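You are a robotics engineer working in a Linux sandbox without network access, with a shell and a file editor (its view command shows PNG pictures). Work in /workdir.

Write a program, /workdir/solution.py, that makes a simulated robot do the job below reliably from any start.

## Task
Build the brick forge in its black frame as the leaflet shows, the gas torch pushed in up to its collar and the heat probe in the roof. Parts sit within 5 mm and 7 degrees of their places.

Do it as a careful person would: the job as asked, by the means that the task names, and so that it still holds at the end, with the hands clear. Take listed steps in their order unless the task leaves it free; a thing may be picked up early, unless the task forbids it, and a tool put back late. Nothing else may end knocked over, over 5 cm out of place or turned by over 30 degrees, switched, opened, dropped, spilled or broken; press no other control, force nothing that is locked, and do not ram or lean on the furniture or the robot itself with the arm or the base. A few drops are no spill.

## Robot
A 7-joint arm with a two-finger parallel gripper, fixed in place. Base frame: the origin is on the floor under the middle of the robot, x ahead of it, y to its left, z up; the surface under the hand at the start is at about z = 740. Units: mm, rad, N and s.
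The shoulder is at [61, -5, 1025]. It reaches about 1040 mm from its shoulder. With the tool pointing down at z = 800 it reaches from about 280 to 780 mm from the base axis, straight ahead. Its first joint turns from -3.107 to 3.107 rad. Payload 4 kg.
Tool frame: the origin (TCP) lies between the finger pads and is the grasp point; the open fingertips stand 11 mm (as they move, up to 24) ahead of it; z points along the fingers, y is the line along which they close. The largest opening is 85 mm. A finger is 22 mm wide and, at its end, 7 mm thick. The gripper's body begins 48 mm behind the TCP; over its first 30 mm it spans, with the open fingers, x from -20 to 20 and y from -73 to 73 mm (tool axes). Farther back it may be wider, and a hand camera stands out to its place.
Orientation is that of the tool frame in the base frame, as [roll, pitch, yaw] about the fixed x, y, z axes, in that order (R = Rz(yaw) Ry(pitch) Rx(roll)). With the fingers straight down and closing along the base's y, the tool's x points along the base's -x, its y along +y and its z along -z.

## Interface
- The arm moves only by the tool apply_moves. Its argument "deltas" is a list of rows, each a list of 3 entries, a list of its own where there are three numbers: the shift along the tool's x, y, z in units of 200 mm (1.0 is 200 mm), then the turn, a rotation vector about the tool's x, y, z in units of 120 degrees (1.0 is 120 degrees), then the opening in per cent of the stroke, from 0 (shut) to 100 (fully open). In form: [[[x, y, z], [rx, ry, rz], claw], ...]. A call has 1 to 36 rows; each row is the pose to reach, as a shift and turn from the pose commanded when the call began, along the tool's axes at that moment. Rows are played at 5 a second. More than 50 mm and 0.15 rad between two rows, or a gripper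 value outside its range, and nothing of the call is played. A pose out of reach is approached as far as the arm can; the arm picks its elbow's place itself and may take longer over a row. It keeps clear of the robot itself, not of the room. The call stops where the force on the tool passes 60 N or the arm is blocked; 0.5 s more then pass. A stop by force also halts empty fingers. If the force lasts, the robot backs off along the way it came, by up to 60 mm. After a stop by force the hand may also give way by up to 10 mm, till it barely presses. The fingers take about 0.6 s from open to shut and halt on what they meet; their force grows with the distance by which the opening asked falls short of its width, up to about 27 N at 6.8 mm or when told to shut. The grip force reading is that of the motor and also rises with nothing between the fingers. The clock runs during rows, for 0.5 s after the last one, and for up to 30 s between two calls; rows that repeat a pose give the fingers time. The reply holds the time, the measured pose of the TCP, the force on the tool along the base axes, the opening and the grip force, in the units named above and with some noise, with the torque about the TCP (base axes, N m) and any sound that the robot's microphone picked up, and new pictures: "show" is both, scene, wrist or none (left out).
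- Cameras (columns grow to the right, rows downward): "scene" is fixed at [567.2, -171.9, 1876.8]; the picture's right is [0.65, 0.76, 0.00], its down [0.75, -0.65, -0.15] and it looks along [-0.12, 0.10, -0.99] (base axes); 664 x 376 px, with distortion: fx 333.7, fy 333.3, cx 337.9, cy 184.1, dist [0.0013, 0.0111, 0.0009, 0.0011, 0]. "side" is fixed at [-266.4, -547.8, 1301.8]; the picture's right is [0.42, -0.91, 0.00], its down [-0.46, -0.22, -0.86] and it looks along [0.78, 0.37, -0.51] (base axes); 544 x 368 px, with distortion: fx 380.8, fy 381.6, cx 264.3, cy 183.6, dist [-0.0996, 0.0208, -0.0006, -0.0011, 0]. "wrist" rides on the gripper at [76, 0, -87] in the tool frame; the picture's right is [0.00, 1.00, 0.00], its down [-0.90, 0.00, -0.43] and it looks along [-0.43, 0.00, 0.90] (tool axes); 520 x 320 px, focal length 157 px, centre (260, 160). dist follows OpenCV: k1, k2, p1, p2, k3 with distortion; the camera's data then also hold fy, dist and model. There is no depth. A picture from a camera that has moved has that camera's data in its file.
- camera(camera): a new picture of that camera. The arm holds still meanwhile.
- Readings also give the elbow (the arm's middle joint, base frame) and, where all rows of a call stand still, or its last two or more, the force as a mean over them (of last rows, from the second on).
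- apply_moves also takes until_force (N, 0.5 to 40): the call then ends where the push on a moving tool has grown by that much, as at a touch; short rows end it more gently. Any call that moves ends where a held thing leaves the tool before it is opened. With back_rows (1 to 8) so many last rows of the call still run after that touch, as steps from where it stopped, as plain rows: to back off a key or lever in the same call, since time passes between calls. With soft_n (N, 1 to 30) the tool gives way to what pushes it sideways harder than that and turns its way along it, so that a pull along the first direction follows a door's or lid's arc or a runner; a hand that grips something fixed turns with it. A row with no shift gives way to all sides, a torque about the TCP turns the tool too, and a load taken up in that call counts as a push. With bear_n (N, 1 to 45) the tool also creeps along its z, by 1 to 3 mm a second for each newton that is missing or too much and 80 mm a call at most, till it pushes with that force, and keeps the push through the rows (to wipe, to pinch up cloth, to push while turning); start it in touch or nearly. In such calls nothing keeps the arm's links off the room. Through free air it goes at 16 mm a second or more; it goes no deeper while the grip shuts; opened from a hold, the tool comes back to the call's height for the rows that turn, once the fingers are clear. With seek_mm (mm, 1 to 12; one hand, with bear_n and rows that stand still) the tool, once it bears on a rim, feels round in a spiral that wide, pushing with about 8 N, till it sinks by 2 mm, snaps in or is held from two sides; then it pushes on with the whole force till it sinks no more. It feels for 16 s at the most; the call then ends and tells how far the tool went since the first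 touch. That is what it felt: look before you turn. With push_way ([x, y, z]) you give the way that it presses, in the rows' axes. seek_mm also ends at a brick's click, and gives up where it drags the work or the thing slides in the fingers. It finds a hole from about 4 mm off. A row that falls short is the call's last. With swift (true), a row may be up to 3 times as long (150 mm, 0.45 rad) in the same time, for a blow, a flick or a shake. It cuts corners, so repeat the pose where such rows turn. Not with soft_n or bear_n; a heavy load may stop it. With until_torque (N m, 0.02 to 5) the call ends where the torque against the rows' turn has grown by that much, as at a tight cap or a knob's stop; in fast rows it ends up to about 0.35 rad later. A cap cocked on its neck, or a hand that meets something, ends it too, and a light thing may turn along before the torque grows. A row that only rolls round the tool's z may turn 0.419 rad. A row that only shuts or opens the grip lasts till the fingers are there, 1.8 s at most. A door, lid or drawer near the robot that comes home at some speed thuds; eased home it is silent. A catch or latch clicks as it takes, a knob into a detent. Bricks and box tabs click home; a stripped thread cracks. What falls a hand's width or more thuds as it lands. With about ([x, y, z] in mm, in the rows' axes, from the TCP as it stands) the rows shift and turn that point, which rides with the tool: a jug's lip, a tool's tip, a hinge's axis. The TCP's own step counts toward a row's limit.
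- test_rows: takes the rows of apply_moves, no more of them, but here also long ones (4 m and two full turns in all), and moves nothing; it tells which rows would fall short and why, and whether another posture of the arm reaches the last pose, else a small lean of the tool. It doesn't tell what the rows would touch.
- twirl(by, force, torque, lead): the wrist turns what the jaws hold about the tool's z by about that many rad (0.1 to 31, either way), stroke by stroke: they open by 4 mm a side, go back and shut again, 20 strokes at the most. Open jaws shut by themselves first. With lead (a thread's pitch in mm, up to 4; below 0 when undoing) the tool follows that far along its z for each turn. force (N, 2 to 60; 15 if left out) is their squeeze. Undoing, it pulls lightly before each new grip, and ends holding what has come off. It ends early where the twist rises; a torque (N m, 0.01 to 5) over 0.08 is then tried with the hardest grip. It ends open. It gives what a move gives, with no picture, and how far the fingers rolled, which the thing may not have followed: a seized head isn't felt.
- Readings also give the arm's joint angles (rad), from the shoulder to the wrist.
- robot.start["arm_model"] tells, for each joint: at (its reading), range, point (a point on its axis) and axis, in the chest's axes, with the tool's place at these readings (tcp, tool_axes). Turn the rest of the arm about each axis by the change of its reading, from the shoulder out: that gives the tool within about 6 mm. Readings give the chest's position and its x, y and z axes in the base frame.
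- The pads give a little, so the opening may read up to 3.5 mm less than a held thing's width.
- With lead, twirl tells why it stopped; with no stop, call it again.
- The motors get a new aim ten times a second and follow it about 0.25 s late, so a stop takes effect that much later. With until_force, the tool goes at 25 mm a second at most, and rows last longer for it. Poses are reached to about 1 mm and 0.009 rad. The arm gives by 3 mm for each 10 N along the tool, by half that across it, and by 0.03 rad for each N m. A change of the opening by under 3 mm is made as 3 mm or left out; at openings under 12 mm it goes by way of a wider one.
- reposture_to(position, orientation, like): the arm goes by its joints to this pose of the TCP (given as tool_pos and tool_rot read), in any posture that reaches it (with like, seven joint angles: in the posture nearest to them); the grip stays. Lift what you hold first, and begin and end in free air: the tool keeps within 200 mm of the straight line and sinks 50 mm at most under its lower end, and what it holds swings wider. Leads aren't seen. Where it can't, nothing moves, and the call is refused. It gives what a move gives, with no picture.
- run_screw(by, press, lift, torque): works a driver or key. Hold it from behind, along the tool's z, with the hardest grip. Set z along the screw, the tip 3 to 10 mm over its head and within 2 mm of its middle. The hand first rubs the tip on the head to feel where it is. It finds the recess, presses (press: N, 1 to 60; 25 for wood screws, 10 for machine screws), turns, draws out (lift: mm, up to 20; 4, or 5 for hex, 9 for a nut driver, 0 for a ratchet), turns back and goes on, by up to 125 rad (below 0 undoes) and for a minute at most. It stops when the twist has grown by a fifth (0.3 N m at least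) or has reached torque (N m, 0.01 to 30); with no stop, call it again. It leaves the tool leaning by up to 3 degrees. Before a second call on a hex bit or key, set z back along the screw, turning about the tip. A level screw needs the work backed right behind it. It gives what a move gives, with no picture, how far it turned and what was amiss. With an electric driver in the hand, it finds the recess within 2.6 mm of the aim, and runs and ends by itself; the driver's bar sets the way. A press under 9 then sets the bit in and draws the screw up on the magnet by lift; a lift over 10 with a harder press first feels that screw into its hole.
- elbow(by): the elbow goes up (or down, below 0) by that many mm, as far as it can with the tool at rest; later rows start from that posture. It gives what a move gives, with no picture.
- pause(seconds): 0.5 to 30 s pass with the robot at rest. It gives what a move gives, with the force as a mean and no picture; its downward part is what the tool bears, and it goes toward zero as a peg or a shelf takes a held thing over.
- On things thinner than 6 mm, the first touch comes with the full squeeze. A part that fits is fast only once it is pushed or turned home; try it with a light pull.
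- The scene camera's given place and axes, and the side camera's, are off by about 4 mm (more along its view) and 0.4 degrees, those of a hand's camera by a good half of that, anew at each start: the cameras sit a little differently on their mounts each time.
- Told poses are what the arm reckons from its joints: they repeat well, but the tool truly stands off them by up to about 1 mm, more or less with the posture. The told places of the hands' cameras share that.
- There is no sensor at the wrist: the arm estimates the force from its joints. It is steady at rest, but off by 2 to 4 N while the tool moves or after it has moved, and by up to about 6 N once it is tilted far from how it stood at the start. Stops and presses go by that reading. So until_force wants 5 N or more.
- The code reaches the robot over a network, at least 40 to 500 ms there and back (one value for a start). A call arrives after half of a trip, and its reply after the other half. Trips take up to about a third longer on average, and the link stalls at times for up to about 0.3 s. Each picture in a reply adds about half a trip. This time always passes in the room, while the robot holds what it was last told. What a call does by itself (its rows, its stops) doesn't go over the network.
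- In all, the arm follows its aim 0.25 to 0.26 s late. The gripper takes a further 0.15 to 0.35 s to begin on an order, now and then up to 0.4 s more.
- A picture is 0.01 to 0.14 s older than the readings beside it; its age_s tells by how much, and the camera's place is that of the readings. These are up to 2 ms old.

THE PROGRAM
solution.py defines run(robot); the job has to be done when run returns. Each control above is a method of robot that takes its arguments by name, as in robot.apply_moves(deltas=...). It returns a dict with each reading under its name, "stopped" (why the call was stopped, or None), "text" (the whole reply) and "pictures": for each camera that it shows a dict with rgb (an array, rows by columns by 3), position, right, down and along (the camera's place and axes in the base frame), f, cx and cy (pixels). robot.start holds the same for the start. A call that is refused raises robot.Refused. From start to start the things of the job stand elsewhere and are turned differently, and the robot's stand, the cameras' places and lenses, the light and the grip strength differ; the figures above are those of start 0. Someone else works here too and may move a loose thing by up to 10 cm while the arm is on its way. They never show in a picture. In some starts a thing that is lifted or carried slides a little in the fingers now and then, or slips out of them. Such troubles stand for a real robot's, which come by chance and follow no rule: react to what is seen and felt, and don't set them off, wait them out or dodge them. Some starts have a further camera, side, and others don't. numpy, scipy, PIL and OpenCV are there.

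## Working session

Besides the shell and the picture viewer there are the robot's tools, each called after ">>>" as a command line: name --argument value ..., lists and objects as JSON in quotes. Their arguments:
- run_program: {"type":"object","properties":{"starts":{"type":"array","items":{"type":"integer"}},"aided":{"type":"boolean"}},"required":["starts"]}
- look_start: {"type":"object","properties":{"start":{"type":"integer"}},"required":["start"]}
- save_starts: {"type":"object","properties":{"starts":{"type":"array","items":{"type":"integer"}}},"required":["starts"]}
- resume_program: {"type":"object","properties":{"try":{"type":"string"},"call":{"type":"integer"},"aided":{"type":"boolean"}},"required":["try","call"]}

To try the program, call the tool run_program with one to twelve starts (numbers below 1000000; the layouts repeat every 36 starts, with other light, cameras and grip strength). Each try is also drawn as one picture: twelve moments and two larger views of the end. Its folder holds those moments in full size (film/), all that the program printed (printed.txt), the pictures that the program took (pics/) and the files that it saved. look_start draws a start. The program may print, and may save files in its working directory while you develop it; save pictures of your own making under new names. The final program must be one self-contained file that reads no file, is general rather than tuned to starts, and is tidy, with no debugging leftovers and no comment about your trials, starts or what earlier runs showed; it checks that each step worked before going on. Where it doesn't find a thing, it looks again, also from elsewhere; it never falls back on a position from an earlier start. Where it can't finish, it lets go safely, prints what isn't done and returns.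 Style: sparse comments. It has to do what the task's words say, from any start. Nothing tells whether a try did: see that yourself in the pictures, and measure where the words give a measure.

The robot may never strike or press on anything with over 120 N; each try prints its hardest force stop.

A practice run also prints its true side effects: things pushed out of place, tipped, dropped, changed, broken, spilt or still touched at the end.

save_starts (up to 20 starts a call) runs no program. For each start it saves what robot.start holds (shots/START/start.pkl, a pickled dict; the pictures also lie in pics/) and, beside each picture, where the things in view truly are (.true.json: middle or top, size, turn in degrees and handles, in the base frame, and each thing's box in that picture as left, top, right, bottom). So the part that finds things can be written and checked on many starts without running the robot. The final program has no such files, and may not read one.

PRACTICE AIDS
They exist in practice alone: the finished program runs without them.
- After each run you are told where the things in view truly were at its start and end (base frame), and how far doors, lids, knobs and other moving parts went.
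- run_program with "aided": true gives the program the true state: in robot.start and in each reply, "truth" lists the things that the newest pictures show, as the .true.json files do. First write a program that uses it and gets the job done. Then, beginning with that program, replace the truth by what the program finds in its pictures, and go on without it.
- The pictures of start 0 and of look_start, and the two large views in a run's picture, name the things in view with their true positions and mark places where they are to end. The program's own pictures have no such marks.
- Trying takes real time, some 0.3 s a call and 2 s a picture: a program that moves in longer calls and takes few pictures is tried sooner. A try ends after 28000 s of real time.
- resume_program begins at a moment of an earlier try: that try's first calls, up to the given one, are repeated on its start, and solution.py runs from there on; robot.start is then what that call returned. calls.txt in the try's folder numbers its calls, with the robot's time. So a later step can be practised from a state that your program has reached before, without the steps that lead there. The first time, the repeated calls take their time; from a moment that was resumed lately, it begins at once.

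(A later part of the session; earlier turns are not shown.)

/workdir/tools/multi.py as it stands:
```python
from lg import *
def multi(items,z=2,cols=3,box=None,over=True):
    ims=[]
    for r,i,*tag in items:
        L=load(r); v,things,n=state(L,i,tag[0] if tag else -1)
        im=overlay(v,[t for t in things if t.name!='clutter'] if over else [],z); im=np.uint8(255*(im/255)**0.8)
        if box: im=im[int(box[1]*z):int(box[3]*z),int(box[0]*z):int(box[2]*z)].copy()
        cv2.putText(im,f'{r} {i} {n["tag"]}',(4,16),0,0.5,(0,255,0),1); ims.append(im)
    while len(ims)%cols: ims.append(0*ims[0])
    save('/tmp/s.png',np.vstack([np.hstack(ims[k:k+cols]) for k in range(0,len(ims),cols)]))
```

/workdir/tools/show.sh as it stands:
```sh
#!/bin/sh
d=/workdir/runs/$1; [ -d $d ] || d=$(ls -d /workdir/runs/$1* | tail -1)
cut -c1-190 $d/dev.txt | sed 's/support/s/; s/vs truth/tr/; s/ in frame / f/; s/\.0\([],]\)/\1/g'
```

>>> run_program --starts '[10,24,29,31,34,15,12,36,40,37]' --aided true

```text
start 10: the program ran to its end; ended at 834 s after 386 calls; force stops 0; side effects: none; picture: runs/022_start10/film.png
truly, at the start (base frame, mm): hearth slab middle [405.0, 267.0, 751.0], turned 98.0 degrees; plain wall brick middle [595.0, 257.0, 778.0], turned -57.0 degrees; drilled wall brick middle [524.0, 388.0, 778.0], turned 78.0 degrees; back brick middle [628.0, 155.0, 770.0], turned 4.0 degrees; roof brick middle [359.0, 499.0, 756.0], turned -56.0 degrees; door brick middle [287.0, 114.0, 781.0], turned -163.0 degrees; roof brick middle [350.0, -344.0, 756.0], turned 31.0 degrees; door brick middle [284.0, -175.0, 781.0], turned -144.0 degrees; drilled roof brick middle [537.0, -317.0, 766.0], turned 111.0 degrees; gas torch middle [392.0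, -31.0, 759.0], turned 135.0 degrees; heat probe middle [464.0, -210.0, 754.0], turned -80.0 degrees
truly, at the end (base frame, mm): hearth slab middle [476.0, 111.0, 765.0], turned -90.0 degrees; plain wall brick middle [475.0, 156.0, 798.0], turned -90.0 degrees; drilled wall brick middle [476.0, 67.0, 798.0], turned 90.0 degrees; back brick middle [536.0, 113.0, 806.0], turned -90.0 degrees; roof brick middle [528.0, 110.0, 852.0], turned -90.0 degrees; door brick middle [379.0, 151.0, 795.0], turned -90.0 degrees; roof brick middle [424.0, 110.0, 852.0], turned -90.0 degrees; door brick middle [378.0, 70.0, 795.0], turned 90.0 degrees; drilled roof brick middle [475.0, 110.0, 862.0], turned -90.0 degrees; gas torch middle [476.0, -11.0, 798.0], turned -90.0 degrees; heat probe middle [474.0, 111.0, 868.0], turned 133.0 degrees; leaflet middle [792.0, 26.0, 873.0], turned -87.0 degrees
hearth slab: the hearth slab has slipped out of the fingers
heat probe: the fingers met something on their way to the heat probe
heat probe: the heat probe has slipped out of the fingers
left door: the door brick has slipped out of the fingers
the forge is built

start 24: the program ran to its end; ended at 821 s after 388 calls; force stops 0; side effects: none; picture: runs/022_start24/film.png
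truly, at the start (base frame, mm): hearth slab middle [630.0, 293.0, 751.0], turned -79.0 degrees; plain wall brick middle [440.0, 195.0, 778.0], turned -85.0 degrees; drilled wall brick middle [477.0, 467.0, 778.0], turned -87.0 degrees; back brick middle [494.0, -66.0, 770.0], turned 159.0 degrees; roof brick middle [436.0, 290.0, 756.0], turned 162.0 degrees; door brick middle [712.0, -281.0, 781.0], turned -50.0 degrees; roof brick middle [399.0, -41.0, 756.0], turned 82.0 degrees; door brick middle [385.0, -272.0, 781.0], turned 170.0 degrees; drilled roof brick middle [661.0, -176.0, 766.0], turned -85.0 degrees; gas torch middle [597.0, 66.0, 778.0], turned 100.0 degrees; heat probe middle [748.0, 123.0, 750.0], turned 27.0 degrees
truly, at the end (base frame, mm): hearth slab middle [576.0, 111.0, 765.0], turned -90.0 degrees; plain wall brick middle [575.0, 156.0, 798.0], turned 90.0 degrees; drilled wall brick middle [575.0, 65.0, 798.0], turned 90.0 degrees; back brick middle [636.0, 110.0, 806.0], turned 90.0 degrees; roof brick middle [628.0, 110.0, 852.0], turned 90.0 degrees; door brick middle [479.0, 70.0, 795.0], turned -90.0 degrees; roof brick middle [522.0, 110.0, 852.0], turned -90.0 degrees; door brick middle [478.0, 151.0, 795.0], turned -90.0 degrees; drilled roof brick middle [575.0, 110.0, 862.0], turned -90.0 degrees; gas torch middle [576.0, -11.0, 798.0], turned -90.0 degrees; heat probe middle [575.0, 109.0, 868.0], turned 127.0 degrees; leaflet middle [900.0, 135.0, 873.0], turned -88.0 degrees
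drilled roof brick: the drilled roof brick has slipped out of the fingers
gas torch: the gas torch has slipped out of the fingers
gas torch: the gas torch has slipped out of the fingers
the forge is built

start 29: the program ran to its end; ended at 628 s after 324 calls; force stops 0; side effects: none; picture: runs/022_start29/film.png
truly, at the start (base frame, mm): hearth slab middle [623.0, 524.0, 751.0], turned -128.0 degrees; plain wall brick middle [533.0, 293.0, 778.0], turned -98.0 degrees; drilled wall brick middle [570.0, 390.0, 778.0], turned 74.0 degrees; back brick middle [278.0, 69.0, 770.0], turned 107.0 degrees; roof brick middle [404.0, 559.0, 756.0], turned 66.0 degrees; door brick middle [278.0, 154.0, 781.0], turned -145.0 degrees; roof brick middle [360.0, -49.0, 756.0], turned 112.0 degrees; door brick middle [399.0, 309.0, 781.0], turned 111.0 degrees; drilled roof brick middle [578.0, -120.0, 766.0], turned 175.0 degrees; gas torch middle [445.0, -165.0, 776.0], turned -90.0 degrees; heat probe middle [632.0, 194.0, 750.0], turned 76.0 degrees
truly, at the end (base frame, mm): hearth slab middle [475.0, 161.0, 765.0], turned -90.0 degrees; plain wall brick middle [475.0, 206.0, 798.0], turned -90.0 degrees; drilled wall brick middle [476.0, 115.0, 798.0], turned 90.0 degrees; back brick middle [536.0, 161.0, 806.0], turned -90.0 degrees; roof brick middle [422.0, 161.0, 852.0], turned -90.0 degrees; door brick middle [379.0, 201.0, 795.0], turned -90.0 degrees; roof brick middle [528.0, 161.0, 852.0], turned -90.0 degrees; door brick middle [378.0, 121.0, 795.0], turned -90.0 degrees; drilled roof brick middle [475.0, 162.0, 862.0], turned 90.0 degrees; gas torch middle [476.0, 39.0, 798.0], turned -90.0 degrees; heat probe middle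 [475.0, 162.0, 868.0], turned -167.0 degrees; leaflet middle [809.0, 140.0, 873.0], turned -90.0 degrees
hearth slab: something new lies near the hearth slab
gas torch: the gas torch is not where it was
the forge is built

start 31: the program ran to its end; ended at 1685 s after 870 calls; force stops 0; side effects: none; picture: runs/022_start31/film.png
truly, at the start (base frame, mm): hearth slab middle [707.0, 252.0, 751.0], turned -118.0 degrees; plain wall brick middle [469.0, 306.0, 778.0], turned -104.0 degrees; drilled wall brick middle [710.0, 411.0, 778.0], turned 111.0 degrees; back brick middle [505.0, -43.0, 770.0], turned 8.0 degrees; roof brick middle [474.0, 507.0, 756.0], turned 64.0 degrees; door brick middle [699.0, 142.0, 781.0], turned 94.0 degrees; roof brick middle [416.0, -233.0, 756.0], turned 26.0 degrees; door brick middle [714.0, 48.0, 781.0], turned 92.0 degrees; drilled roof brick middle [612.0, -206.0, 766.0], turned 81.0 degrees; gas torch middle [719.0, -248.0, 759.0], turned 75.0 degrees; heat probe middle [588.0, 150.0, 771.0], turned -9.0 degrees
truly, at the end (base frame, mm): hearth slab middle [576.0, 111.0, 765.0], turned -90.0 degrees; plain wall brick middle [575.0, 156.0, 798.0], turned -90.0 degrees; drilled wall brick middle [574.0, 66.0, 798.0], turned 90.0 degrees; back brick middle [636.0, 113.0, 806.0], turned 90.0 degrees; roof brick middle [523.0, 110.0, 852.0], turned 90.0 degrees; door brick middle [699.0, 142.0, 781.0], turned 94.0 degrees; roof brick middle [627.0, 111.0, 852.0], turned -91.0 degrees; door brick middle [714.0, 48.0, 781.0], turned 92.0 degrees; drilled roof brick middle [574.0, 111.0, 862.0], turned -91.0 degrees; gas torch middle [510.0, 330.0, 759.0], turned 171.0 degrees; heat probe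 middle [437.0, -354.0, 750.0], turned -38.0 degrees
front roof brick: the fingers did not close on the roof brick
gas torch: the gas torch has slipped out of the fingers
gas torch: the gas torch has slipped out of the fingers
gas torch: the gas torch does not go into its place
gas torch: the gas torch does not go into its place
gas torch: the gas torch does not go into its place
gas torch: the gas torch does not go into its place
gas torch: the gas torch does not go into its place
gas torch: the gas torch does not go into its place
gas torch: the gas torch does not go into its place
stopped: the gas torch could not be placed
not done: gas torch, heat probe, left door, right door

start 34: the program ran to its end; ended at 568 s after 227 calls; force stops 0; side effects: none; picture: runs/022_start34/film.png
truly, at the start (base frame, mm): hearth slab middle [512.0, 413.0, 751.0], turned -97.0 degrees; plain wall brick middle [427.0, 595.0, 778.0], turned 86.0 degrees; drilled wall brick middle [618.0, 653.0, 778.0], turned -112.0 degrees; back brick middle [591.0, 509.0, 770.0], turned 159.0 degrees; roof brick middle [298.0, 483.0, 756.0], turned 104.0 degrees; door brick middle [362.0, 173.0, 781.0], turned 78.0 degrees; roof brick middle [545.0, -145.0, 756.0], turned -5.0 degrees; door brick middle [654.0, 1.0, 781.0], turned 35.0 degrees; drilled roof brick middle [631.0, 242.0, 766.0], turned -129.0 degrees; gas torch middle [495.0, -11.0, 763.0], turned -134.0 degrees; heat probe middle [288.0, 171.0, 750.0], turned 1.0 degrees
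truly, at the end (base frame, mm): hearth slab middle [475.0, 260.0, 765.0], turned -90.0 degrees; plain wall brick middle [476.0, 305.0, 798.0], turned 90.0 degrees; drilled wall brick middle [638.0, 725.0, 756.0], turned -118.0 degrees; back brick middle [591.0, 509.0, 770.0], turned 159.0 degrees; roof brick middle [298.0, 483.0, 756.0], turned 104.0 degrees; door brick middle [362.0, 173.0, 781.0], turned 78.0 degrees; roof brick middle [545.0, -145.0, 756.0], turned -5.0 degrees; door brick middle [654.0, 1.0, 781.0], turned 35.0 degrees; drilled roof brick middle [631.0, 242.0, 766.0], turned -129.0 degrees; gas torch middle [495.0, -11.0, 763.0], turned -134.0 degrees; heat probe middle [288.0, 171.0, 750.0], turned 1.0 degrees; work gloves middle [785.0, -202.0, 753.0], turned -81.0 degrees
drilled wall: something new lies near the wall brick
drilled wall: the wall brick has slipped out of the fingers
drilled wall: the drilled wall cannot be reached
drilled wall: the drilled wall cannot be reached
drilled wall: the drilled wall cannot be reached
drilled wall: the drilled wall cannot be reached
drilled wall: the drilled wall cannot be reached
drilled wall: the drilled wall cannot be reached
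drilled wall: the drilled wall cannot be reached
stopped: the drilled wall could not be placed
not done: drilled wall, back brick, back roof brick, front roof brick, drilled roof brick, gas torch, heat probe, left door, right door

start 15: the program ran to its end; ended at 611 s after 302 calls; force stops 0; side effects: none; picture: runs/022_start15/film.png
truly, at the start (base frame, mm): hearth slab middle [540.0, 424.0, 751.0], turned 126.0 degrees; plain wall brick middle [577.0, 645.0, 778.0], turned -90.0 degrees; drilled wall brick middle [611.0, 563.0, 778.0], turned 113.0 degrees; back brick middle [351.0, 470.0, 770.0], turned 20.0 degrees; roof brick middle [418.0, 588.0, 756.0], turned 42.0 degrees; door brick middle [664.0, 153.0, 781.0], turned -3.0 degrees; roof brick middle [384.0, -122.0, 756.0], turned -66.0 degrees; door brick middle [639.0, -65.0, 781.0], turned 176.0 degrees; drilled roof brick middle [600.0, -167.0, 766.0], turned 146.0 degrees; gas torch middle [420.0, 220.0, 777.0], turned -159.0 degrees; heat probe middle [423.0, 28.0, 750.0], turned -44.0 degrees
truly, at the end (base frame, mm): hearth slab middle [526.0, 210.0, 765.0], turned 90.0 degrees; plain wall brick middle [525.0, 256.0, 798.0], turned -90.0 degrees; drilled wall brick middle [526.0, 166.0, 798.0], turned -90.0 degrees; back brick middle [586.0, 212.0, 806.0], turned 90.0 degrees; roof brick middle [473.0, 211.0, 852.0], turned -90.0 degrees; door brick middle [428.0, 251.0, 795.0], turned 90.0 degrees; roof brick middle [578.0, 211.0, 852.0], turned 90.0 degrees; door brick middle [427.0, 170.0, 795.0], turned -90.0 degrees; drilled roof brick middle [524.0, 210.0, 862.0], turned 89.0 degrees; gas torch middle [525.0, 90.0, 798.0], turned -90.0 degrees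; heat probe middle [523.0, 211.0, 868.0], turned 176.0 degrees; leaflet middle [814.0, 255.0, 873.0], turned -91.0 degrees
plain wall: the wall brick is not where it was
the forge is built

start 12: the program ran to its end; ended at 683 s after 355 calls; force stops 0; side effects: none; picture: runs/022_start12/film.png
truly, at the start (base frame, mm): hearth slab middle [520.0, -469.0, 751.0], turned -115.0 degrees; plain wall brick middle [583.0, -397.0, 778.0], turned 39.0 degrees; drilled wall brick middle [438.0, -248.0, 778.0], turned -92.0 degrees; back brick middle [292.0, -259.0, 770.0], turned -103.0 degrees; roof brick middle [501.0, -85.0, 756.0], turned 50.0 degrees; door brick middle [343.0, -598.0, 781.0], turned 93.0 degrees; roof brick middle [140.0, -411.0, 756.0], turned -142.0 degrees; door brick middle [383.0, -373.0, 781.0], turned 106.0 degrees; drilled roof brick middle [223.0, -733.0, 766.0], turned 125.0 degrees; gas torch middle [-22.0, -670.0, 759.0], turned -135.0 degrees; heat probe middle [386.0, -489.0, 767.0], turned 97.0 degrees
truly, at the end (base frame, mm): hearth slab middle [344.0, -471.0, 765.0], turned -135.0 degrees; plain wall brick middle [376.0, -439.0, 798.0], turned 45.0 degrees; drilled wall brick middle [311.0, -502.0, 798.0], turned 45.0 degrees; back brick middle [387.0, -513.0, 806.0], turned -135.0 degrees; roof brick middle [306.0, -433.0, 852.0], turned 45.0 degrees; door brick middle [246.0, -431.0, 795.0], turned 45.0 degrees; roof brick middle [381.0, -508.0, 852.0], turned 45.0 degrees; door brick middle [303.0, -374.0, 795.0], turned -135.0 degrees; drilled roof brick middle [343.0, -470.0, 862.0], turned -135.0 degrees; gas torch middle [257.0, -556.0, 798.0], turned -135.0 degrees; heat probe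 middle [342.0, -470.0, 868.0], turned 92.0 degrees; leaflet middle [542.0, -738.0, 873.0], turned -138.0 degrees
front roof brick: the roof brick has slipped out of the fingers
front roof brick: the roof brick has slipped out of the fingers
the forge is built

start 36: the program ran to its end; ended at 707 s after 371 calls; force stops 0; side effects: none; picture: runs/022_start36/film.png
truly, at the start (base frame, mm): hearth slab middle [733.0, -150.0, 751.0], turned 93.0 degrees; plain wall brick middle [535.0, -14.0, 778.0], turned -84.0 degrees; drilled wall brick middle [739.0, 125.0, 778.0], turned 141.0 degrees; back brick middle [416.0, -110.0, 770.0], turned 17.0 degrees; roof brick middle [789.0, 25.0, 756.0], turned 55.0 degrees; door brick middle [248.0, -266.0, 781.0], turned 133.0 degrees; roof brick middle [198.0, -391.0, 756.0], turned -123.0 degrees; door brick middle [309.0, -223.0, 781.0], turned -25.0 degrees; drilled roof brick middle [426.0, -471.0, 766.0], turned -108.0 degrees; gas torch middle [389.0, -312.0, 759.0], turned 78.0 degrees; heat probe middle [662.0, -235.0, 750.0], turned 154.0 degrees
truly, at the end (base frame, mm): hearth slab middle [556.0, -188.0, 765.0], turned 45.0 degrees; plain wall brick middle [587.0, -157.0, 798.0], turned 45.0 degrees; drilled wall brick middle [524.0, -220.0, 798.0], turned -135.0 degrees; back brick middle [599.0, -230.0, 806.0], turned -135.0 degrees; roof brick middle [593.0, -225.0, 852.0], turned 45.0 degrees; door brick middle [248.0, -266.0, 781.0], turned 133.0 degrees; roof brick middle [519.0, -151.0, 852.0], turned -135.0 degrees; door brick middle [309.0, -223.0, 781.0], turned -25.0 degrees; drilled roof brick middle [556.0, -188.0, 862.0], turned -135.0 degrees; gas torch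 middle [470.0, -273.0, 798.0], turned -135.0 degrees; heat probe middle [75.0, -476.0, 750.0], turned -124.0 degrees
front roof brick: the fingers met something on their way to the roof brick
heat probe: the fingers met something on their way to the heat probe
heat probe: the fingers met something on their way to the heat probe
heat probe: the fingers met something on their way to the heat probe
heat probe: the fingers met something on their way to the heat probe
heat probe: the fingers met something on their way to the heat probe
heat probe: the fingers met something on their way to the heat probe
heat probe: the fingers met something on their way to the heat probe
stopped: the heat probe could not be placed
not done: heat probe, left door, right door

start 40: the program ran to its end; ended at 466 s after 247 calls; force stops 0; side effects: none; picture: runs/022_start40/film.png
truly, at the start (base frame, mm): hearth slab middle [681.0, 117.0, 751.0], turned -4.0 degrees; plain wall brick middle [447.0, 470.0, 778.0], turned 65.0 degrees; drilled wall brick middle [521.0, 257.0, 778.0], turned -122.0 degrees; back brick middle [333.0, 132.0, 770.0], turned -55.0 degrees; roof brick middle [358.0, 266.0, 756.0], turned -21.0 degrees; door brick middle [349.0, -168.0, 781.0], turned -48.0 degrees; roof brick middle [384.0, -355.0, 756.0], turned 75.0 degrees; door brick middle [354.0, 26.0, 781.0], turned 148.0 degrees; drilled roof brick middle [676.0, -177.0, 766.0], turned -108.0 degrees; gas torch middle [477.0, -92.0, 761.0], turned 37.0 degrees; heat probe middle [487.0, 167.0, 750.0], turned -96.0 degrees
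truly, at the end (base frame, mm): hearth slab middle [526.0, 60.0, 765.0], turned 90.0 degrees; plain wall brick middle [526.0, 106.0, 798.0], turned 90.0 degrees; drilled wall brick middle [526.0, 15.0, 798.0], turned -90.0 degrees; back brick middle [586.0, 60.0, 806.0], turned 90.0 degrees; roof brick middle [578.0, 60.0, 852.0], turned 90.0 degrees; door brick middle [429.0, 20.0, 795.0], turned 90.0 degrees; roof brick middle [473.0, 60.0, 852.0], turned 90.0 degrees; door brick middle [429.0, 100.0, 795.0], turned -90.0 degrees; drilled roof brick middle [526.0, 60.0, 862.0], turned -90.0 degrees; gas torch middle [526.0, -61.0, 798.0], turned -90.0 degrees; heat probe middle [527.0, 60.0, 868.0], turned -11.0 degrees; leaflet middle [847.0, 83.0, 873.0], turned -94.0 degrees
the forge is built

start 37: the program ran to its end; ended at 569 s after 291 calls; force stops 0; side effects: none; picture: runs/022_start37/film.png
truly, at the start (base frame, mm): hearth slab middle [392.0, 302.0, 751.0], turned -84.0 degrees; plain wall brick middle [676.0, 150.0, 778.0], turned 172.0 degrees; drilled wall brick middle [642.0, 517.0, 778.0], turned 58.0 degrees; back brick middle [365.0, -68.0, 770.0], turned -166.0 degrees; roof brick middle [440.0, 482.0, 756.0], turned 52.0 degrees; door brick middle [338.0, 194.0, 781.0], turned -91.0 degrees; roof brick middle [555.0, -249.0, 756.0], turned 90.0 degrees; door brick middle [452.0, 28.0, 781.0], turned -126.0 degrees; drilled roof brick middle [622.0, -100.0, 766.0], turned -27.0 degrees; gas torch middle [495.0, -165.0, 776.0], turned -90.0 degrees; heat probe middle [689.0, -219.0, 750.0], turned 19.0 degrees
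truly, at the end (base frame, mm): hearth slab middle [526.0, 160.0, 765.0], turned 90.0 degrees; plain wall brick middle [526.0, 206.0, 798.0], turned -90.0 degrees; drilled wall brick middle [526.0, 116.0, 798.0], turned -90.0 degrees; back brick middle [586.0, 161.0, 806.0], turned -90.0 degrees; roof brick middle [578.0, 161.0, 852.0], turned 90.0 degrees; door brick middle [427.0, 202.0, 795.0], turned 90.0 degrees; roof brick middle [472.0, 161.0, 852.0], turned -90.0 degrees; door brick middle [429.0, 120.0, 795.0], turned 90.0 degrees; drilled roof brick middle [525.0, 161.0, 862.0], turned -90.0 degrees; gas torch middle [525.0, 40.0, 798.0], turned -90.0 degrees; heat probe middle [525.0, 160.0, 868.0], turned -59.0 degrees; leaflet middle [829.0, 107.0, 873.0], turned -90.0 degrees
heat probe: something new lies near the heat probe
the forge is built
```

```bash
cd /workdir/tools && ./show.sh 022_start31 | grep -n "" | sed -n '/MOVE gas torch/,$p' | cut -c1-170 | head -64
```

```text
87:MOVE gas torch -> gas torch cost 0.2 width 21 open 47 G [27,0,11] z [-0.05,-0.2,-0.98] real 366
88:  #63 confirm gas torch [719.1,-247.7,758.7] moved [-0.4,2.7,0] s 0.89 colour 0.89 tr [0.1,0.3,-0.3] tilt 2
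89:  #64 held gas torch shift [0.9,0.1,1.1] turn [-0,-29,-1] s 0.83 tr [-0.3,0.1,1.8] tilt 2 f[143,-358.9,20.4]
90:  #65 held gas torch shift [0.1,0.1,-1] turn [-0,5,-0] s 0.87 tr [-0.3,-0.8,1.4] tilt 2 f[142.9,-359.7,120.1]
91:   t383 play 9 jaws 0/0.0  off [0.1,0.6,34.3] [1,-3,6] F [2,-1,2] stopped in row 8: the held thing left the tool; the commande 
92:TROUBLE the gas torch has slipped out of the fingers
93:  #73 ERROR drilled wall mean [-3.1,6.6,5.7] max [3.2,15.6,10.1] tr [-3,7.8,5.5] tilt 0
94:  #73 ERROR plain wall mean [0.7,5.5,-3.3] max [1.3,12.7,6.8] tr [0.7,4.8,-3.4] tilt 0
95:PLACED 0.47 0.69 0.62 0.57 0.88 0.92 0.91
96:  ANYWHERE gas torch ('[573,-71,790]', '[0.39,0,0.92]', np.float64(0.83), 'tr [0.1,-0.6,4] tilt 50')
97:STOCK True 4 ['leafl', 'probe', 'torch', 'clutt', 'clutt'] holes crown
98:MOVE gas torch -> aside cost 0.4 width 21 open 47 G [14,0,10] z [0,0.03,-1] real 444
99:  #74 confirm gas torch [573.6,-69.9,788.5] moved [0.5,0.6,-1.5] s 0.85 colour 0.95 tr [0.6,0.1,2.5] tilt 50
100:  #75 held gas torch shift [-0.1,-0,-1.2] turn [1,10,-1] s 0.81 tr [0.4,0.2,1.2] tilt 50 f[-2,-180.5,46.9]
101:   t444 play 7 jaws 0/0.0  off [-0.1,0.2,-38.3] [-4,-1,-2] F [-0,-0,-1] stopped in row 5: the held thing left the tool; the commande 
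102:TROUBLE the gas torch has slipped out of the fingers
103:PLACED 0.50 0.61 0.64 0.40 0.84 0.87 0.87
104:  ANYWHERE gas torch ('[573,-74,790]', '[0.4,0.01,0.92]', np.float64(0.73), 'tr [0.3,-0.6,3.8] tilt 50')
105:STOCK True 4 ['leafl', 'probe', 'torch', 'clutt'] holes crown
106:MOVE gas torch -> aside cost 0.4 width 21 open 47 G [13,0,11] z [0.01,0.17,-0.99] real 528
107:  #84 confirm gas torch [573.4,-73.1,788.2] moved [0.1,0.5,-1.6] s 0.85 colour 0.93 tr [0.4,-0.1,2.2] tilt 50
108:  #85 held gas torch shift [-0.2,0.1,-1.1] turn [-0,10,0] s 0.85 tr [0.3,0.1,1.9] tilt 50 f[-2.1,-183.6,46.6]
109:  #86 held gas torch shift [0.1,-0,0.2] turn [0,0,-0] s 0.87 tr [0.4,-0,1.4] tilt 50 f[-2,-182.7,143.1]
110:  #87 held gas torch shift [0.5,0.5,-0.8] turn [-0,-0,1] s 0.89 tr [0.6,-0.5,0.5] tilt 45 f[-65,218.9,118.2]
111:   t532 play 1 jaws 0/20.7 [6] off [0.1,-0.2,2.1] [3,9,-5] F [-0,0,-1] stopped in row 1: the force on the tool changed by as much a 
112:MOVE gas torch -> gas torch cost 0.1 width 21 open 47 G [20,0,11] z [0.21,-0.03,-0.98] real 582
113:  #88 confirm gas torch [509.8,330.4,758.7] moved [-0.2,0.4,-0] s 0.86 colour 0.88 tr [-0.2,0.4,-0.3] tilt 45
114:  #89 held gas torch shift [0.4,0.2,0.7] turn [1,-23,3] s 0.77 tr [-0.2,-0.1,0.7] tilt 45 f[-64.8,219.3,19.4]
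115:  #90 held gas torch shift [0.3,0.1,0.2] turn [0,-4,1] s 0.83 tr [0.5,0.4,1.3] tilt 45 f[-65.2,219.8,121]
116:  #91 held gas torch shift [-0.3,-0.2,-0.4] turn [-1,-2,-3] s 0.82 tr [-0.1,0.6,1.3] tilt 44 f[-5.4,-152.2,82]
117:  #91 forge [-0.15,0.02,0.02] -0.8
118:   t574 play 4 jaws 0/20.7 [9] off [1.9,-35.4,3.5] [23,7,1] F [1,-1,-3] stopped in row 3: the force on the tool changed by as much a 
119:  #92 held gas torch shift [0,0.1,0.3] turn [1,2,2] s 0.85 tr [0,0.6,0.7] tilt 44 f[-1.1,-148.2,62.4]
120:  #92 ERROR gas torch mean [2,-34.3,4.4] max [2.4,34.3,4.8] tr [0,0.6,0.7] tilt 44
121:  #93 held gas torch shift [0.1,0.1,-0] turn [-0,0,-1] s 0.87 tr [0.8,0.2,1.3] tilt 45 f[-3.3,-152.5,82.9]
122:  #93 forge [0.11,-0.11,-0] 0.6
123:   t584 play 5 jaws 0/20.7 [9] off [2.3,-6.2,1.7] [5,5,-6] F [3,-3,-1] stopped in row 5: the force on the tool changed by as much a 
124:  #94 held gas torch shift [0,-0.1,0.5] turn [-0,-1,-1] s 0.87 tr [0.5,0.5,1.8] tilt 45 f[-0.8,-119.1,59.4]
125:  #94 ERROR gas torch mean [2.3,-5.2,1.4] max [2.7,5.2,2] tr [0.5,0.5,1.8] tilt 45
126:   t588 play 2 jaws 0/20.7 [15] off [2.3,5.6,-21.5] [4,-3,-4] F [1,0,-2] stopped in row 2: the force on the tool changed by as much a 
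127:   t589 play 1 jaws 0/20.7 [9] off [2.5,5.4,-20.6] [3,2,-4] F [1,-1,-2] stopped in row 1: the force on the tool changed by as much a 
128:  #95 held gas torch shift [0.4,-0.3,1.5] turn [0,7,2] s 0.79 tr [0.4,0,3.3] tilt 45 f[-0.9,-146.6,62]
129:  #95 forge [-0.22,0.17,0.04] -0.3
130:   t592 play 4 jaws 0/20.7 [9] off [2.5,-34.1,2.5] [2,-6,-5] F [1,-1,-3] stopped in row 1: the force on the tool changed by as much a 
131:  #96 held gas torch shift [0.1,-0.1,-0.1] turn [-0,-22,-1] s 0.81 tr [0.4,0.1,3] tilt 45 f[-0.6,-146.7,62.7]
132:  #96 ERROR gas torch mean [2.5,-32.8,4.7] max [2.7,32.8,6.1] tr [0.4,0.1,3] tilt 45
133:  #97 held gas torch shift [1.7,0.2,-1.9] turn [-1,-188,-4] s 0.80 tr [0.6,0.2,1.5] tilt 45 f[-4.4,-151.6,86.1]
134:  #97 forge [0.02,-0.22,-0.02] 0.3
135:   t601 play 5 jaws 0/20.7 [9] off [1.3,-38.3,7.6] [12,-4,-12] F [1,0,-4] stopped in row 4: the force on the tool changed by as much a 
136:  #98 held gas torch shift [-0.2,0.1,-0.5] turn [0,-6,0] s 0.84 tr [0.2,-0.4,1] tilt 43 f[-2.9,-151,65.6]
137:  #98 ERROR gas torch mean [0.2,-37.1,7.6] max [0.7,37.1,7.8] tr [0.2,-0.4,1] tilt 43
138:  #99 held gas torch shift [0.3,0,0.2] turn [-0,-2,-0] s 0.89 tr [0.7,-0.1,1.3] tilt 44 f[-4.4,-151.7,81.9]
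139:  #99 forge [-0.04,0.07,0.03] 0.4
140:   t610 play 4 jaws 0/20.7 [9] off [1.2,-6.4,0.2] [1,5,1] F [2,-2,-2] stopped in row 4: the force on the tool changed by as much a 
141:  #100 held gas torch shift [-0.2,-0,0.6] turn [1,7,2] s 0.83 tr [0.5,0.2,1.6] tilt 44 f[-0.5,-119.5,59.2]
142:  #100 ERROR gas torch mean [2.6,-5.6,1.2] max [2.6,5.6,1.4] tr [0.5,0.2,1.6] tilt 44
143:  #101 held gas torch shift [-0.1,0,-0.6] turn [-0,-7,-0] s 0.84 tr [0.7,0.2,1.4] tilt 44 f[-2.4,-151.4,81]
144:  #101 forge [0.18,-0.15,0.01] -0.0
145:   t619 play 4 jaws 0/20.7 [9] off [2.3,-36,2.6] [2,-2,-7] F [0,0,-1] stopped in row 3: the force on the tool changed by as much a 
146:  #102 held gas torch shift [0.2,-0,0.8] turn [1,2,1] s 0.88 tr [0.5,-0.3,1.4] tilt 44 f[-0.7,-148.8,59]
147:  #102 ERROR gas torch mean [2.4,-34.9,1] max [2.9,34.9,1.4] tr [0.5,-0.3,1.4] tilt 44
148:  #103 held gas torch shift [0.1,0.2,-0.7] turn [0,-5,0] s 0.86 tr [0.2,0.4,0.8] tilt 44 f[-3,-152.1,79.4]
149:  #103 forge [0.03,-0.02,0] 0.1
150:   t627 play 4 jaws 0/20.7 [9] off [1.9,-36.2,1.1] [9,5,-0] F [3,-1,-1] stopped in row 3: the force on the tool changed by as much a 
```

```bash
cd /workdir/tools && ./show.sh 022_start34 | cut -c1-170 | sed -n '18,42p'; echo; ./show.sh 022_start36 | cut -c1-170 | sed -n '/MOVE heat probe/,$p' | head -40
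```

```text
  #15 held wall brick shift [-0,-0.5,-1.5] turn [-1,33,-6] s 0.86 tr [-2.2,-0.1,-1.5] tilt 0 f[-49.2,334.6,36.5]
  #16 held wall brick shift [0.4,-0,-0.6] turn [0,-11,-0] s 0.92 tr [-1.5,0.2,-2.1] tilt 0 f[-48.5,334.9,134.9]
  #17 held wall brick shift [-0.1,0.2,2.4] turn [0,-19,3] s 0.88 tr [-0.7,0,-0.1] tilt 1 f[-3,28.7,95.9]
  #17 forge [-0.09,-0.02,0.01] 0.2
  #18 held wall brick shift [-0.1,-0,0.5] turn [-0,7,2] s 0.90 tr [-0.7,-0.1,0.7] tilt 0 f[1.1,45.6,58.7]
  #18 ERROR plain wall mean [1.1,1.1,1.2] max [1.5,1.1,1.9] tr [-0.7,-0.1,0.7] tilt 0
  #19 ERROR plain wall mean [0.7,0.5,0] max [0.9,0.6,0.4] tr [-1.1,0.3,-0.5] tilt 0
  #19 ERROR plain wall mean [0.7,0.5,0] max [0.9,0.6,0.4] tr [-1.1,0.3,-0.5] tilt 0
MOVE wall brick -> drilled wall cost 4.8 width 32.0 open 58 G [2,0,33] z [0.35,0.25,-0.9] real 157
TROUBLE something new lies near the wall brick
STOCK True 9 ['leafl', 'probe', 'torch', 'clutt'] holes [0.61,3.62] crown [[0.04,0.77],[2.72,2.63]]
MOVE wall brick -> drilled wall cost 4.8 width 32.0 open 58 G [2,0,33] z [0.35,0.25,-0.9] real 183
  #26 confirm wall brick [618,652.9,778] moved [0.3,-0.2,-0] s 0.97 colour 0.98 tr [0,-0.1,0] tilt 0
   t177 play 1 jaws 0/36.8  off [0.6,-1,4.3] [6,-6,2] F [1,-2,4]  
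  #27 held wall brick shift [-0,0,0] turn [0,-0,0] s 0.16 tr [-12.8,-39,94.1] tilt 33 f[135.4,387.5,137.1]
   t183 play 10 jaws 0/0.0  off [8.3,132.1,-67.7] [-195,-7,-732] F [-1,-0,1] stopped in row 1: the held thing left the tool; the commande 
TROUBLE the wall brick has slipped out of the fingers
STOCK True 9 ['leafl', 'probe', 'torch', 'clutt'] holes [0.75,0.43] crown [[0.03,0.77],[2.79,2.62]]
TROUBLE the drilled wall cannot be reached
STOCK True 9 ['leafl', 'probe', 'torch', 'clutt', 'clutt'] holes [0.73,0.86] crown [[0.05,1.12],[3.28,2.99]]
TROUBLE the drilled wall cannot be reached
STOCK True 9 ['leafl', 'probe', 'torch', 'clutt'] holes [0.71,1.29] crown [[0.03,0.89],[2.82,2.63]]
TROUBLE the drilled wall cannot be reached
STOCK True 9 ['leafl', 'probe', 'torch', 'clutt', 'clutt'] holes [0.72,1.72] crown [[0.05,1.12],[3.41,2.99]]
TROUBLE the drilled wall cannot be reached

MOVE heat probe -> aside cost 3.7 width 10 open 18 G [8,0,20] z [-0.14,0.13,-0.98] real 78
  #8 confirm heat probe [661.4,-235.6,750.4] moved [-1.5,-0.3,-0] s 0.88 colour 0.91 tr [-0.6,-0.6,0.4] tilt 82
  #9 held heat probe shift [0.2,0.1,0.1] turn [-0,-7,0] s 0.77 tr [-0.4,-0.7,0.4] tilt 83 f[109.6,41.8,10.4]
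  #10 held heat probe shift [0.1,-0.3,0] turn [0,-8,-1] s 0.77 tr [-0.6,-0.8,-0.2] tilt 83 f[109.5,41.5,110.8]
  #11 held heat probe shift [0.3,-0.3,0.9] turn [0,-19,-2] s 0.75 tr [-0.3,-1,0.8] tilt 82 f[-134.8,-543.9,111.8]
   t83 play 1 jaws 0/10.0 [6] off [-0.1,0.4,3.1] [-1,-0,-3] F [-1,1,1] stopped in row 1: the force on the tool changed by as much a 
MOVE hearth slab -> hearth slab cost 0.9 width 55.0 open 81 G [0,0,17] z [0,-0,-1] real 123
  #12 confirm hearth slab [731.6,-150.5,751] moved [-0.3,-0.1,0] s 0.93 colour 0.98 tr [-1.4,-0.5,0] tilt 0
  #13 held hearth slab shift [0.8,-0,-0.7] turn [0,-4,-7] s 0.80 tr [-2,-0.2,-0.7] tilt 0 f[100.3,149.2,10.3]
  #14 held hearth slab shift [-1.7,-0.2,0.5] turn [0,2,0] s 0.89 tr [-0.4,-0.2,-0.4] tilt 0 f[101.4,150.2,109.6]
  #15 held hearth slab shift [-0.2,-0.6,-0.2] turn [1,8,-2] s 0.88 tr [-1,-0,-0.9] tilt 0 f[-1.6,-0.7,73.1]
  #15 forge [0.1,-0.05,-0.04] 0.5
  #16 held hearth slab shift [-0.2,0.1,-0.3] turn [-0,1,1] s 0.91 tr [-0.6,-0.7,-0.7] tilt 0 f[1.1,-0.1,24.3]
  #16 ERROR hearth slab mean [1.1,-0.1,-0.7] max [1.3,0.3,1.4] tr [-0.6,-0.7,-0.7] tilt 0
  #17 ERROR hearth slab mean [-0.3,-0.3,-0.4] max [0.4,0.3,1.1] tr [-1.8,0.2,-0.5] tilt 0
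  #17 ERROR hearth slab mean [-0.3,-0.3,-0.4] max [0.4,0.3,1.1] tr [-1.8,0.2,-0.5] tilt 0
MOVE wall brick -> plain wall cost 0.4 width 32.0 open 50 G [0,0,33] z [0,0,-1] real 159
  #18 confirm wall brick [535.3,-14.1,778] moved [0.3,0.2,-0] s 0.95 colour 0.98 tr [0.3,-0.1,0] tilt 0
  #19 held wall brick shift [0.2,-0.5,0.1] turn [-1,1,-3] s 0.85 tr [0.4,-0.6,0.1] tilt 1 f[-134.7,107.5,38.2]
  #20 held wall brick shift [0.3,0.1,-0.8] turn [0,-5,-1] s 0.90 tr [-0.6,-0.7,-0.2] tilt 1 f[-134.6,107.5,137.9]
  #21 held wall brick shift [-0.6,0.8,0.6] turn [1,0,2] s 0.81 tr [-0.8,0.2,-0.7] tilt 1 f[-2.4,27.3,94.3]
  #21 forge [-0.16,-0.05,0] 0.1
   t148 play 6 jaws 0/32.0 [9] off [-6.8,-8.1,24] [5,9,11] F [-1,0,-2] stopped in row 5: the force on the tool changed by as much a 
  #22 held wall brick shift [-0.1,-0.1,-0.5] turn [-0,3,-3] s 0.87 tr [-0.1,0.1,-0.2] tilt 1 f[1.1,34.8,79.8]
  #22 ERROR plain wall mean [1.1,-9.7,22.3] max [1.5,11,22.8] tr [-0.1,0.1,-0.2] tilt 1
  #23 held wall brick shift [0.1,-0.1,0.4] turn [-0,-4,0] s 0.85 tr [-0.9,0.8,-0.2] tilt 1 f[-4.2,29.1,92.8]
  #23 forge [0.02,0.13,-0.01] 0.4
  #24 held wall brick shift [-0,0.2,0.1] turn [0,42,6] s 0.88 tr [0.3,-0.8,0.1] tilt 0 f[2,44.2,58.1]
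  #24 ERROR plain wall mean [2,-0.3,0.6] max [3.4,0.4,3.4] tr [0.3,-0.8,0.1] tilt 0
  #25 held wall brick shift [-0.2,0.2,0.2] turn [0,-11,-0] s 0.81 tr [-0.4,-0.2,0.1] tilt 1 f[-3.2,27.2,93.2]
  #25 forge [-0.12,-0.09,0] -0.4
   t163 play 6 jaws 0/32.0 [9] off [-1.1,-1.2,2.9] [-0,-8,-2] F [-3,-3,-2] stopped in row 6: the force on the tool changed by as much a 
  #26 held wall brick shift [0.1,-0.2,-0.2] turn [-0,8,2] s 0.85 tr [0.4,-1.3,-0] tilt 1 f[1.1,45.5,59]
  #26 ERROR plain wall mean [1.1,1,1.5] max [1.8,1.3,2.7] tr [0.4,-1.3,-0] tilt 1
  #27 held wall brick shift [0.5,-0.2,1] turn [-0,-24,-4] s 0.85 tr [0.2,0,0.4] tilt 2 f[-4.2,32.1,94.5]
  #27 forge [0.25,0.09,0.01] 0.3
  #28 held wall brick shift [-0.4,0.4,-0.9] turn [1,27,3] s 0.86 tr [0.6,-0.8,0.4] tilt 0 f[-0,45.2,58.4]
  #28 ERROR plain wall mean [-0,0.7,0.9] max [1,0.8,2.9] tr [0.6,-0.8,0.4] tilt 0
  #29 held wall brick shift [-0.1,-0.3,0.6] turn [-1,-23,-3] s 0.85 tr [-0,-0.4,0.4] tilt 1 f[-5.7,30.1,93.4]
  #29 forge [0.01,-0.05,0] -0.3
```

```bash
cd /workdir/tools && ./show.sh 022_start36 | cut -c1-170 | grep -A14 "MOVE heat probe -> heat" | head -30; ./show.sh 022_start31 | grep "ERROR drilled wall\|ERROR drilled roof\|ERROR .* roof" | head -12; python3 -c "
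from multi import *
multi([('022_start31',66,'placed'),('022_start31',67,'placed'),('022_start31',68,'placed'),('022_start31',91)],1.3,2)
"
```

```text
MOVE heat probe -> heat probe cost 1.0 width 28 open 54 G [-47,-0,16] z [0.36,-0.34,-0.87] real 500
  #78 confirm heat probe [74.6,-476.9,750.4] moved [-0.3,-0.3,0] s 0.93 colour 0.95 tr [-0.4,-0.9,0.4] tilt 82
TROUBLE the fingers met something on their way to the heat probe
STOCK True 3 ['leafl', 'probe', 'torch', 'clutt'] holes crown
MOVE heat probe -> heat probe cost 1.0 width 28 open 54 G [-47,-0,16] z [0.37,-0.33,-0.87] real 538
  #85 confirm heat probe [74.4,-476.7,750.4] moved [-0.2,0.2,-0] s 0.91 colour 0.91 tr [-0.6,-0.7,0.4] tilt 82
TROUBLE the fingers met something on their way to the heat probe
STOCK True 3 ['leafl', 'probe', 'torch', 'clutt'] holes crown
MOVE heat probe -> heat probe cost 1.0 width 28 open 54 G [-47,-0,16] z [0.37,-0.33,-0.87] real 578
  #92 confirm heat probe [74.6,-477.1,750.4] moved [0.1,-0.4,0] s 0.90 colour 0.95 tr [-0.4,-1.1,0.4] tilt 82
TROUBLE the fingers met something on their way to the heat probe
STOCK True 3 ['leafl', 'probe', 'torch', 'clutt'] holes crown
MOVE heat probe -> heat probe cost 1.0 width 28 open 54 G [-47,-0,16] z [0.37,-0.33,-0.87] real 617
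  #99 confirm heat probe [74.5,-477,750.4] moved [-0,0.1,-0] s 0.90 colour 0.95 tr [-0.5,-1,0.4] tilt 82
TROUBLE the fingers met something on their way to the heat probe
STOCK True 3 ['leafl', 'probe', 'torch', 'clutt'] holes crown
MOVE heat probe -> heat probe cost 1.0 width 28 open 54 G [-47,-0,16] z [0.37,-0.33,-0.87] real 653
  #106 confirm heat probe [74.7,-476.8,750.4] moved [0.1,0.2,-0] s 0.91 colour 0.95 tr [-0.3,-0.8,0.4] tilt 82
TROUBLE the fingers met something on their way to the heat probe
STOCK True 3 ['leafl', 'probe', 'torch', 'clutt'] holes crown
MOVE heat probe -> heat probe cost 1.0 width 28 open 54 G [-47,-0,16] z [0.37,-0.33,-0.87] real 688
  #113 confirm heat probe [74.4,-477.4,750.4] moved [-0.2,-0.6,0] s 0.93 colour 0.88 tr [-0.6,-1.4,0.4] tilt 82
TROUBLE the fingers met something on their way to the heat probe
STOCK True 3 ['leafl', 'probe', 'torch', 'clutt'] holes crown
MOVE heat probe -> heat probe cost 1.0 width 28 open 54 G [-47,-0,16] z [0.37,-0.33,-0.87] real 726
  #120 confirm heat probe [74.4,-476.9,750.4] moved [-0,0.5,0] s 0.91 colour 0.95 tr [-0.6,-0.9,0.4] tilt 82
TROUBLE the fingers met something on their way to the heat probe
TROUBLE the heat probe could not be placed
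END real 740
  #28 ERROR drilled wall mean [0.3,-1.1,1] max [0.7,1.2,1.7] tr [0.2,-0.1,0.6] tilt 0
  #29 ERROR drilled wall mean [-0.4,-1,0.6] max [0.7,1.2,1.1] tr [-0.5,0,0.2] tilt 0
  #29 ERROR drilled wall mean [-0.4,-1,0.6] max [0.7,1.2,1.1] tr [-0.5,0,0.2] tilt 0
  #40 ERROR back roof brick mean [1.4,-0.2,1] max [1.5,0.2,1.1] tr [0.1,0.5,0.8] tilt 0
  #41 ERROR back roof brick mean [0.9,-0.1,0.3] max [0.9,0.2,0.3] tr [-0.4,0.5,0] tilt 0
  #41 ERROR back roof brick mean [0.9,-0.1,0.3] max [0.9,0.2,0.3] tr [-0.4,0.5,0] tilt 0
  #55 ERROR front roof brick mean [-0.4,1.2,1.4] max [0.4,1.2,1.4] tr [-0.1,0.8,1.2] tilt 0
  #56 ERROR front roof brick mean [-0.5,0.7,0.3] max [0.6,0.9,0.5] tr [-0.2,0.3,0.1] tilt 0
  #56 ERROR front roof brick mean [-0.5,0.7,0.3] max [0.6,0.9,0.5] tr [-0.2,0.3,0.1] tilt 0
  #61 ERROR drilled roof brick mean [0.2,-0.1,1.3] max [0.3,0.4,1.8] tr [0.2,0.6,1.1] tilt 0
  #62 ERROR drilled roof brick mean [0,-0.6,0.6] max [0.2,0.7,0.7] tr [0.1,0.1,0.4] tilt 0
  #62 ERROR drilled roof brick mean [0,-0.6,0.6] max [0.2,0.7,0.7] tr [0.1,0.1,0.4] tilt 0
```

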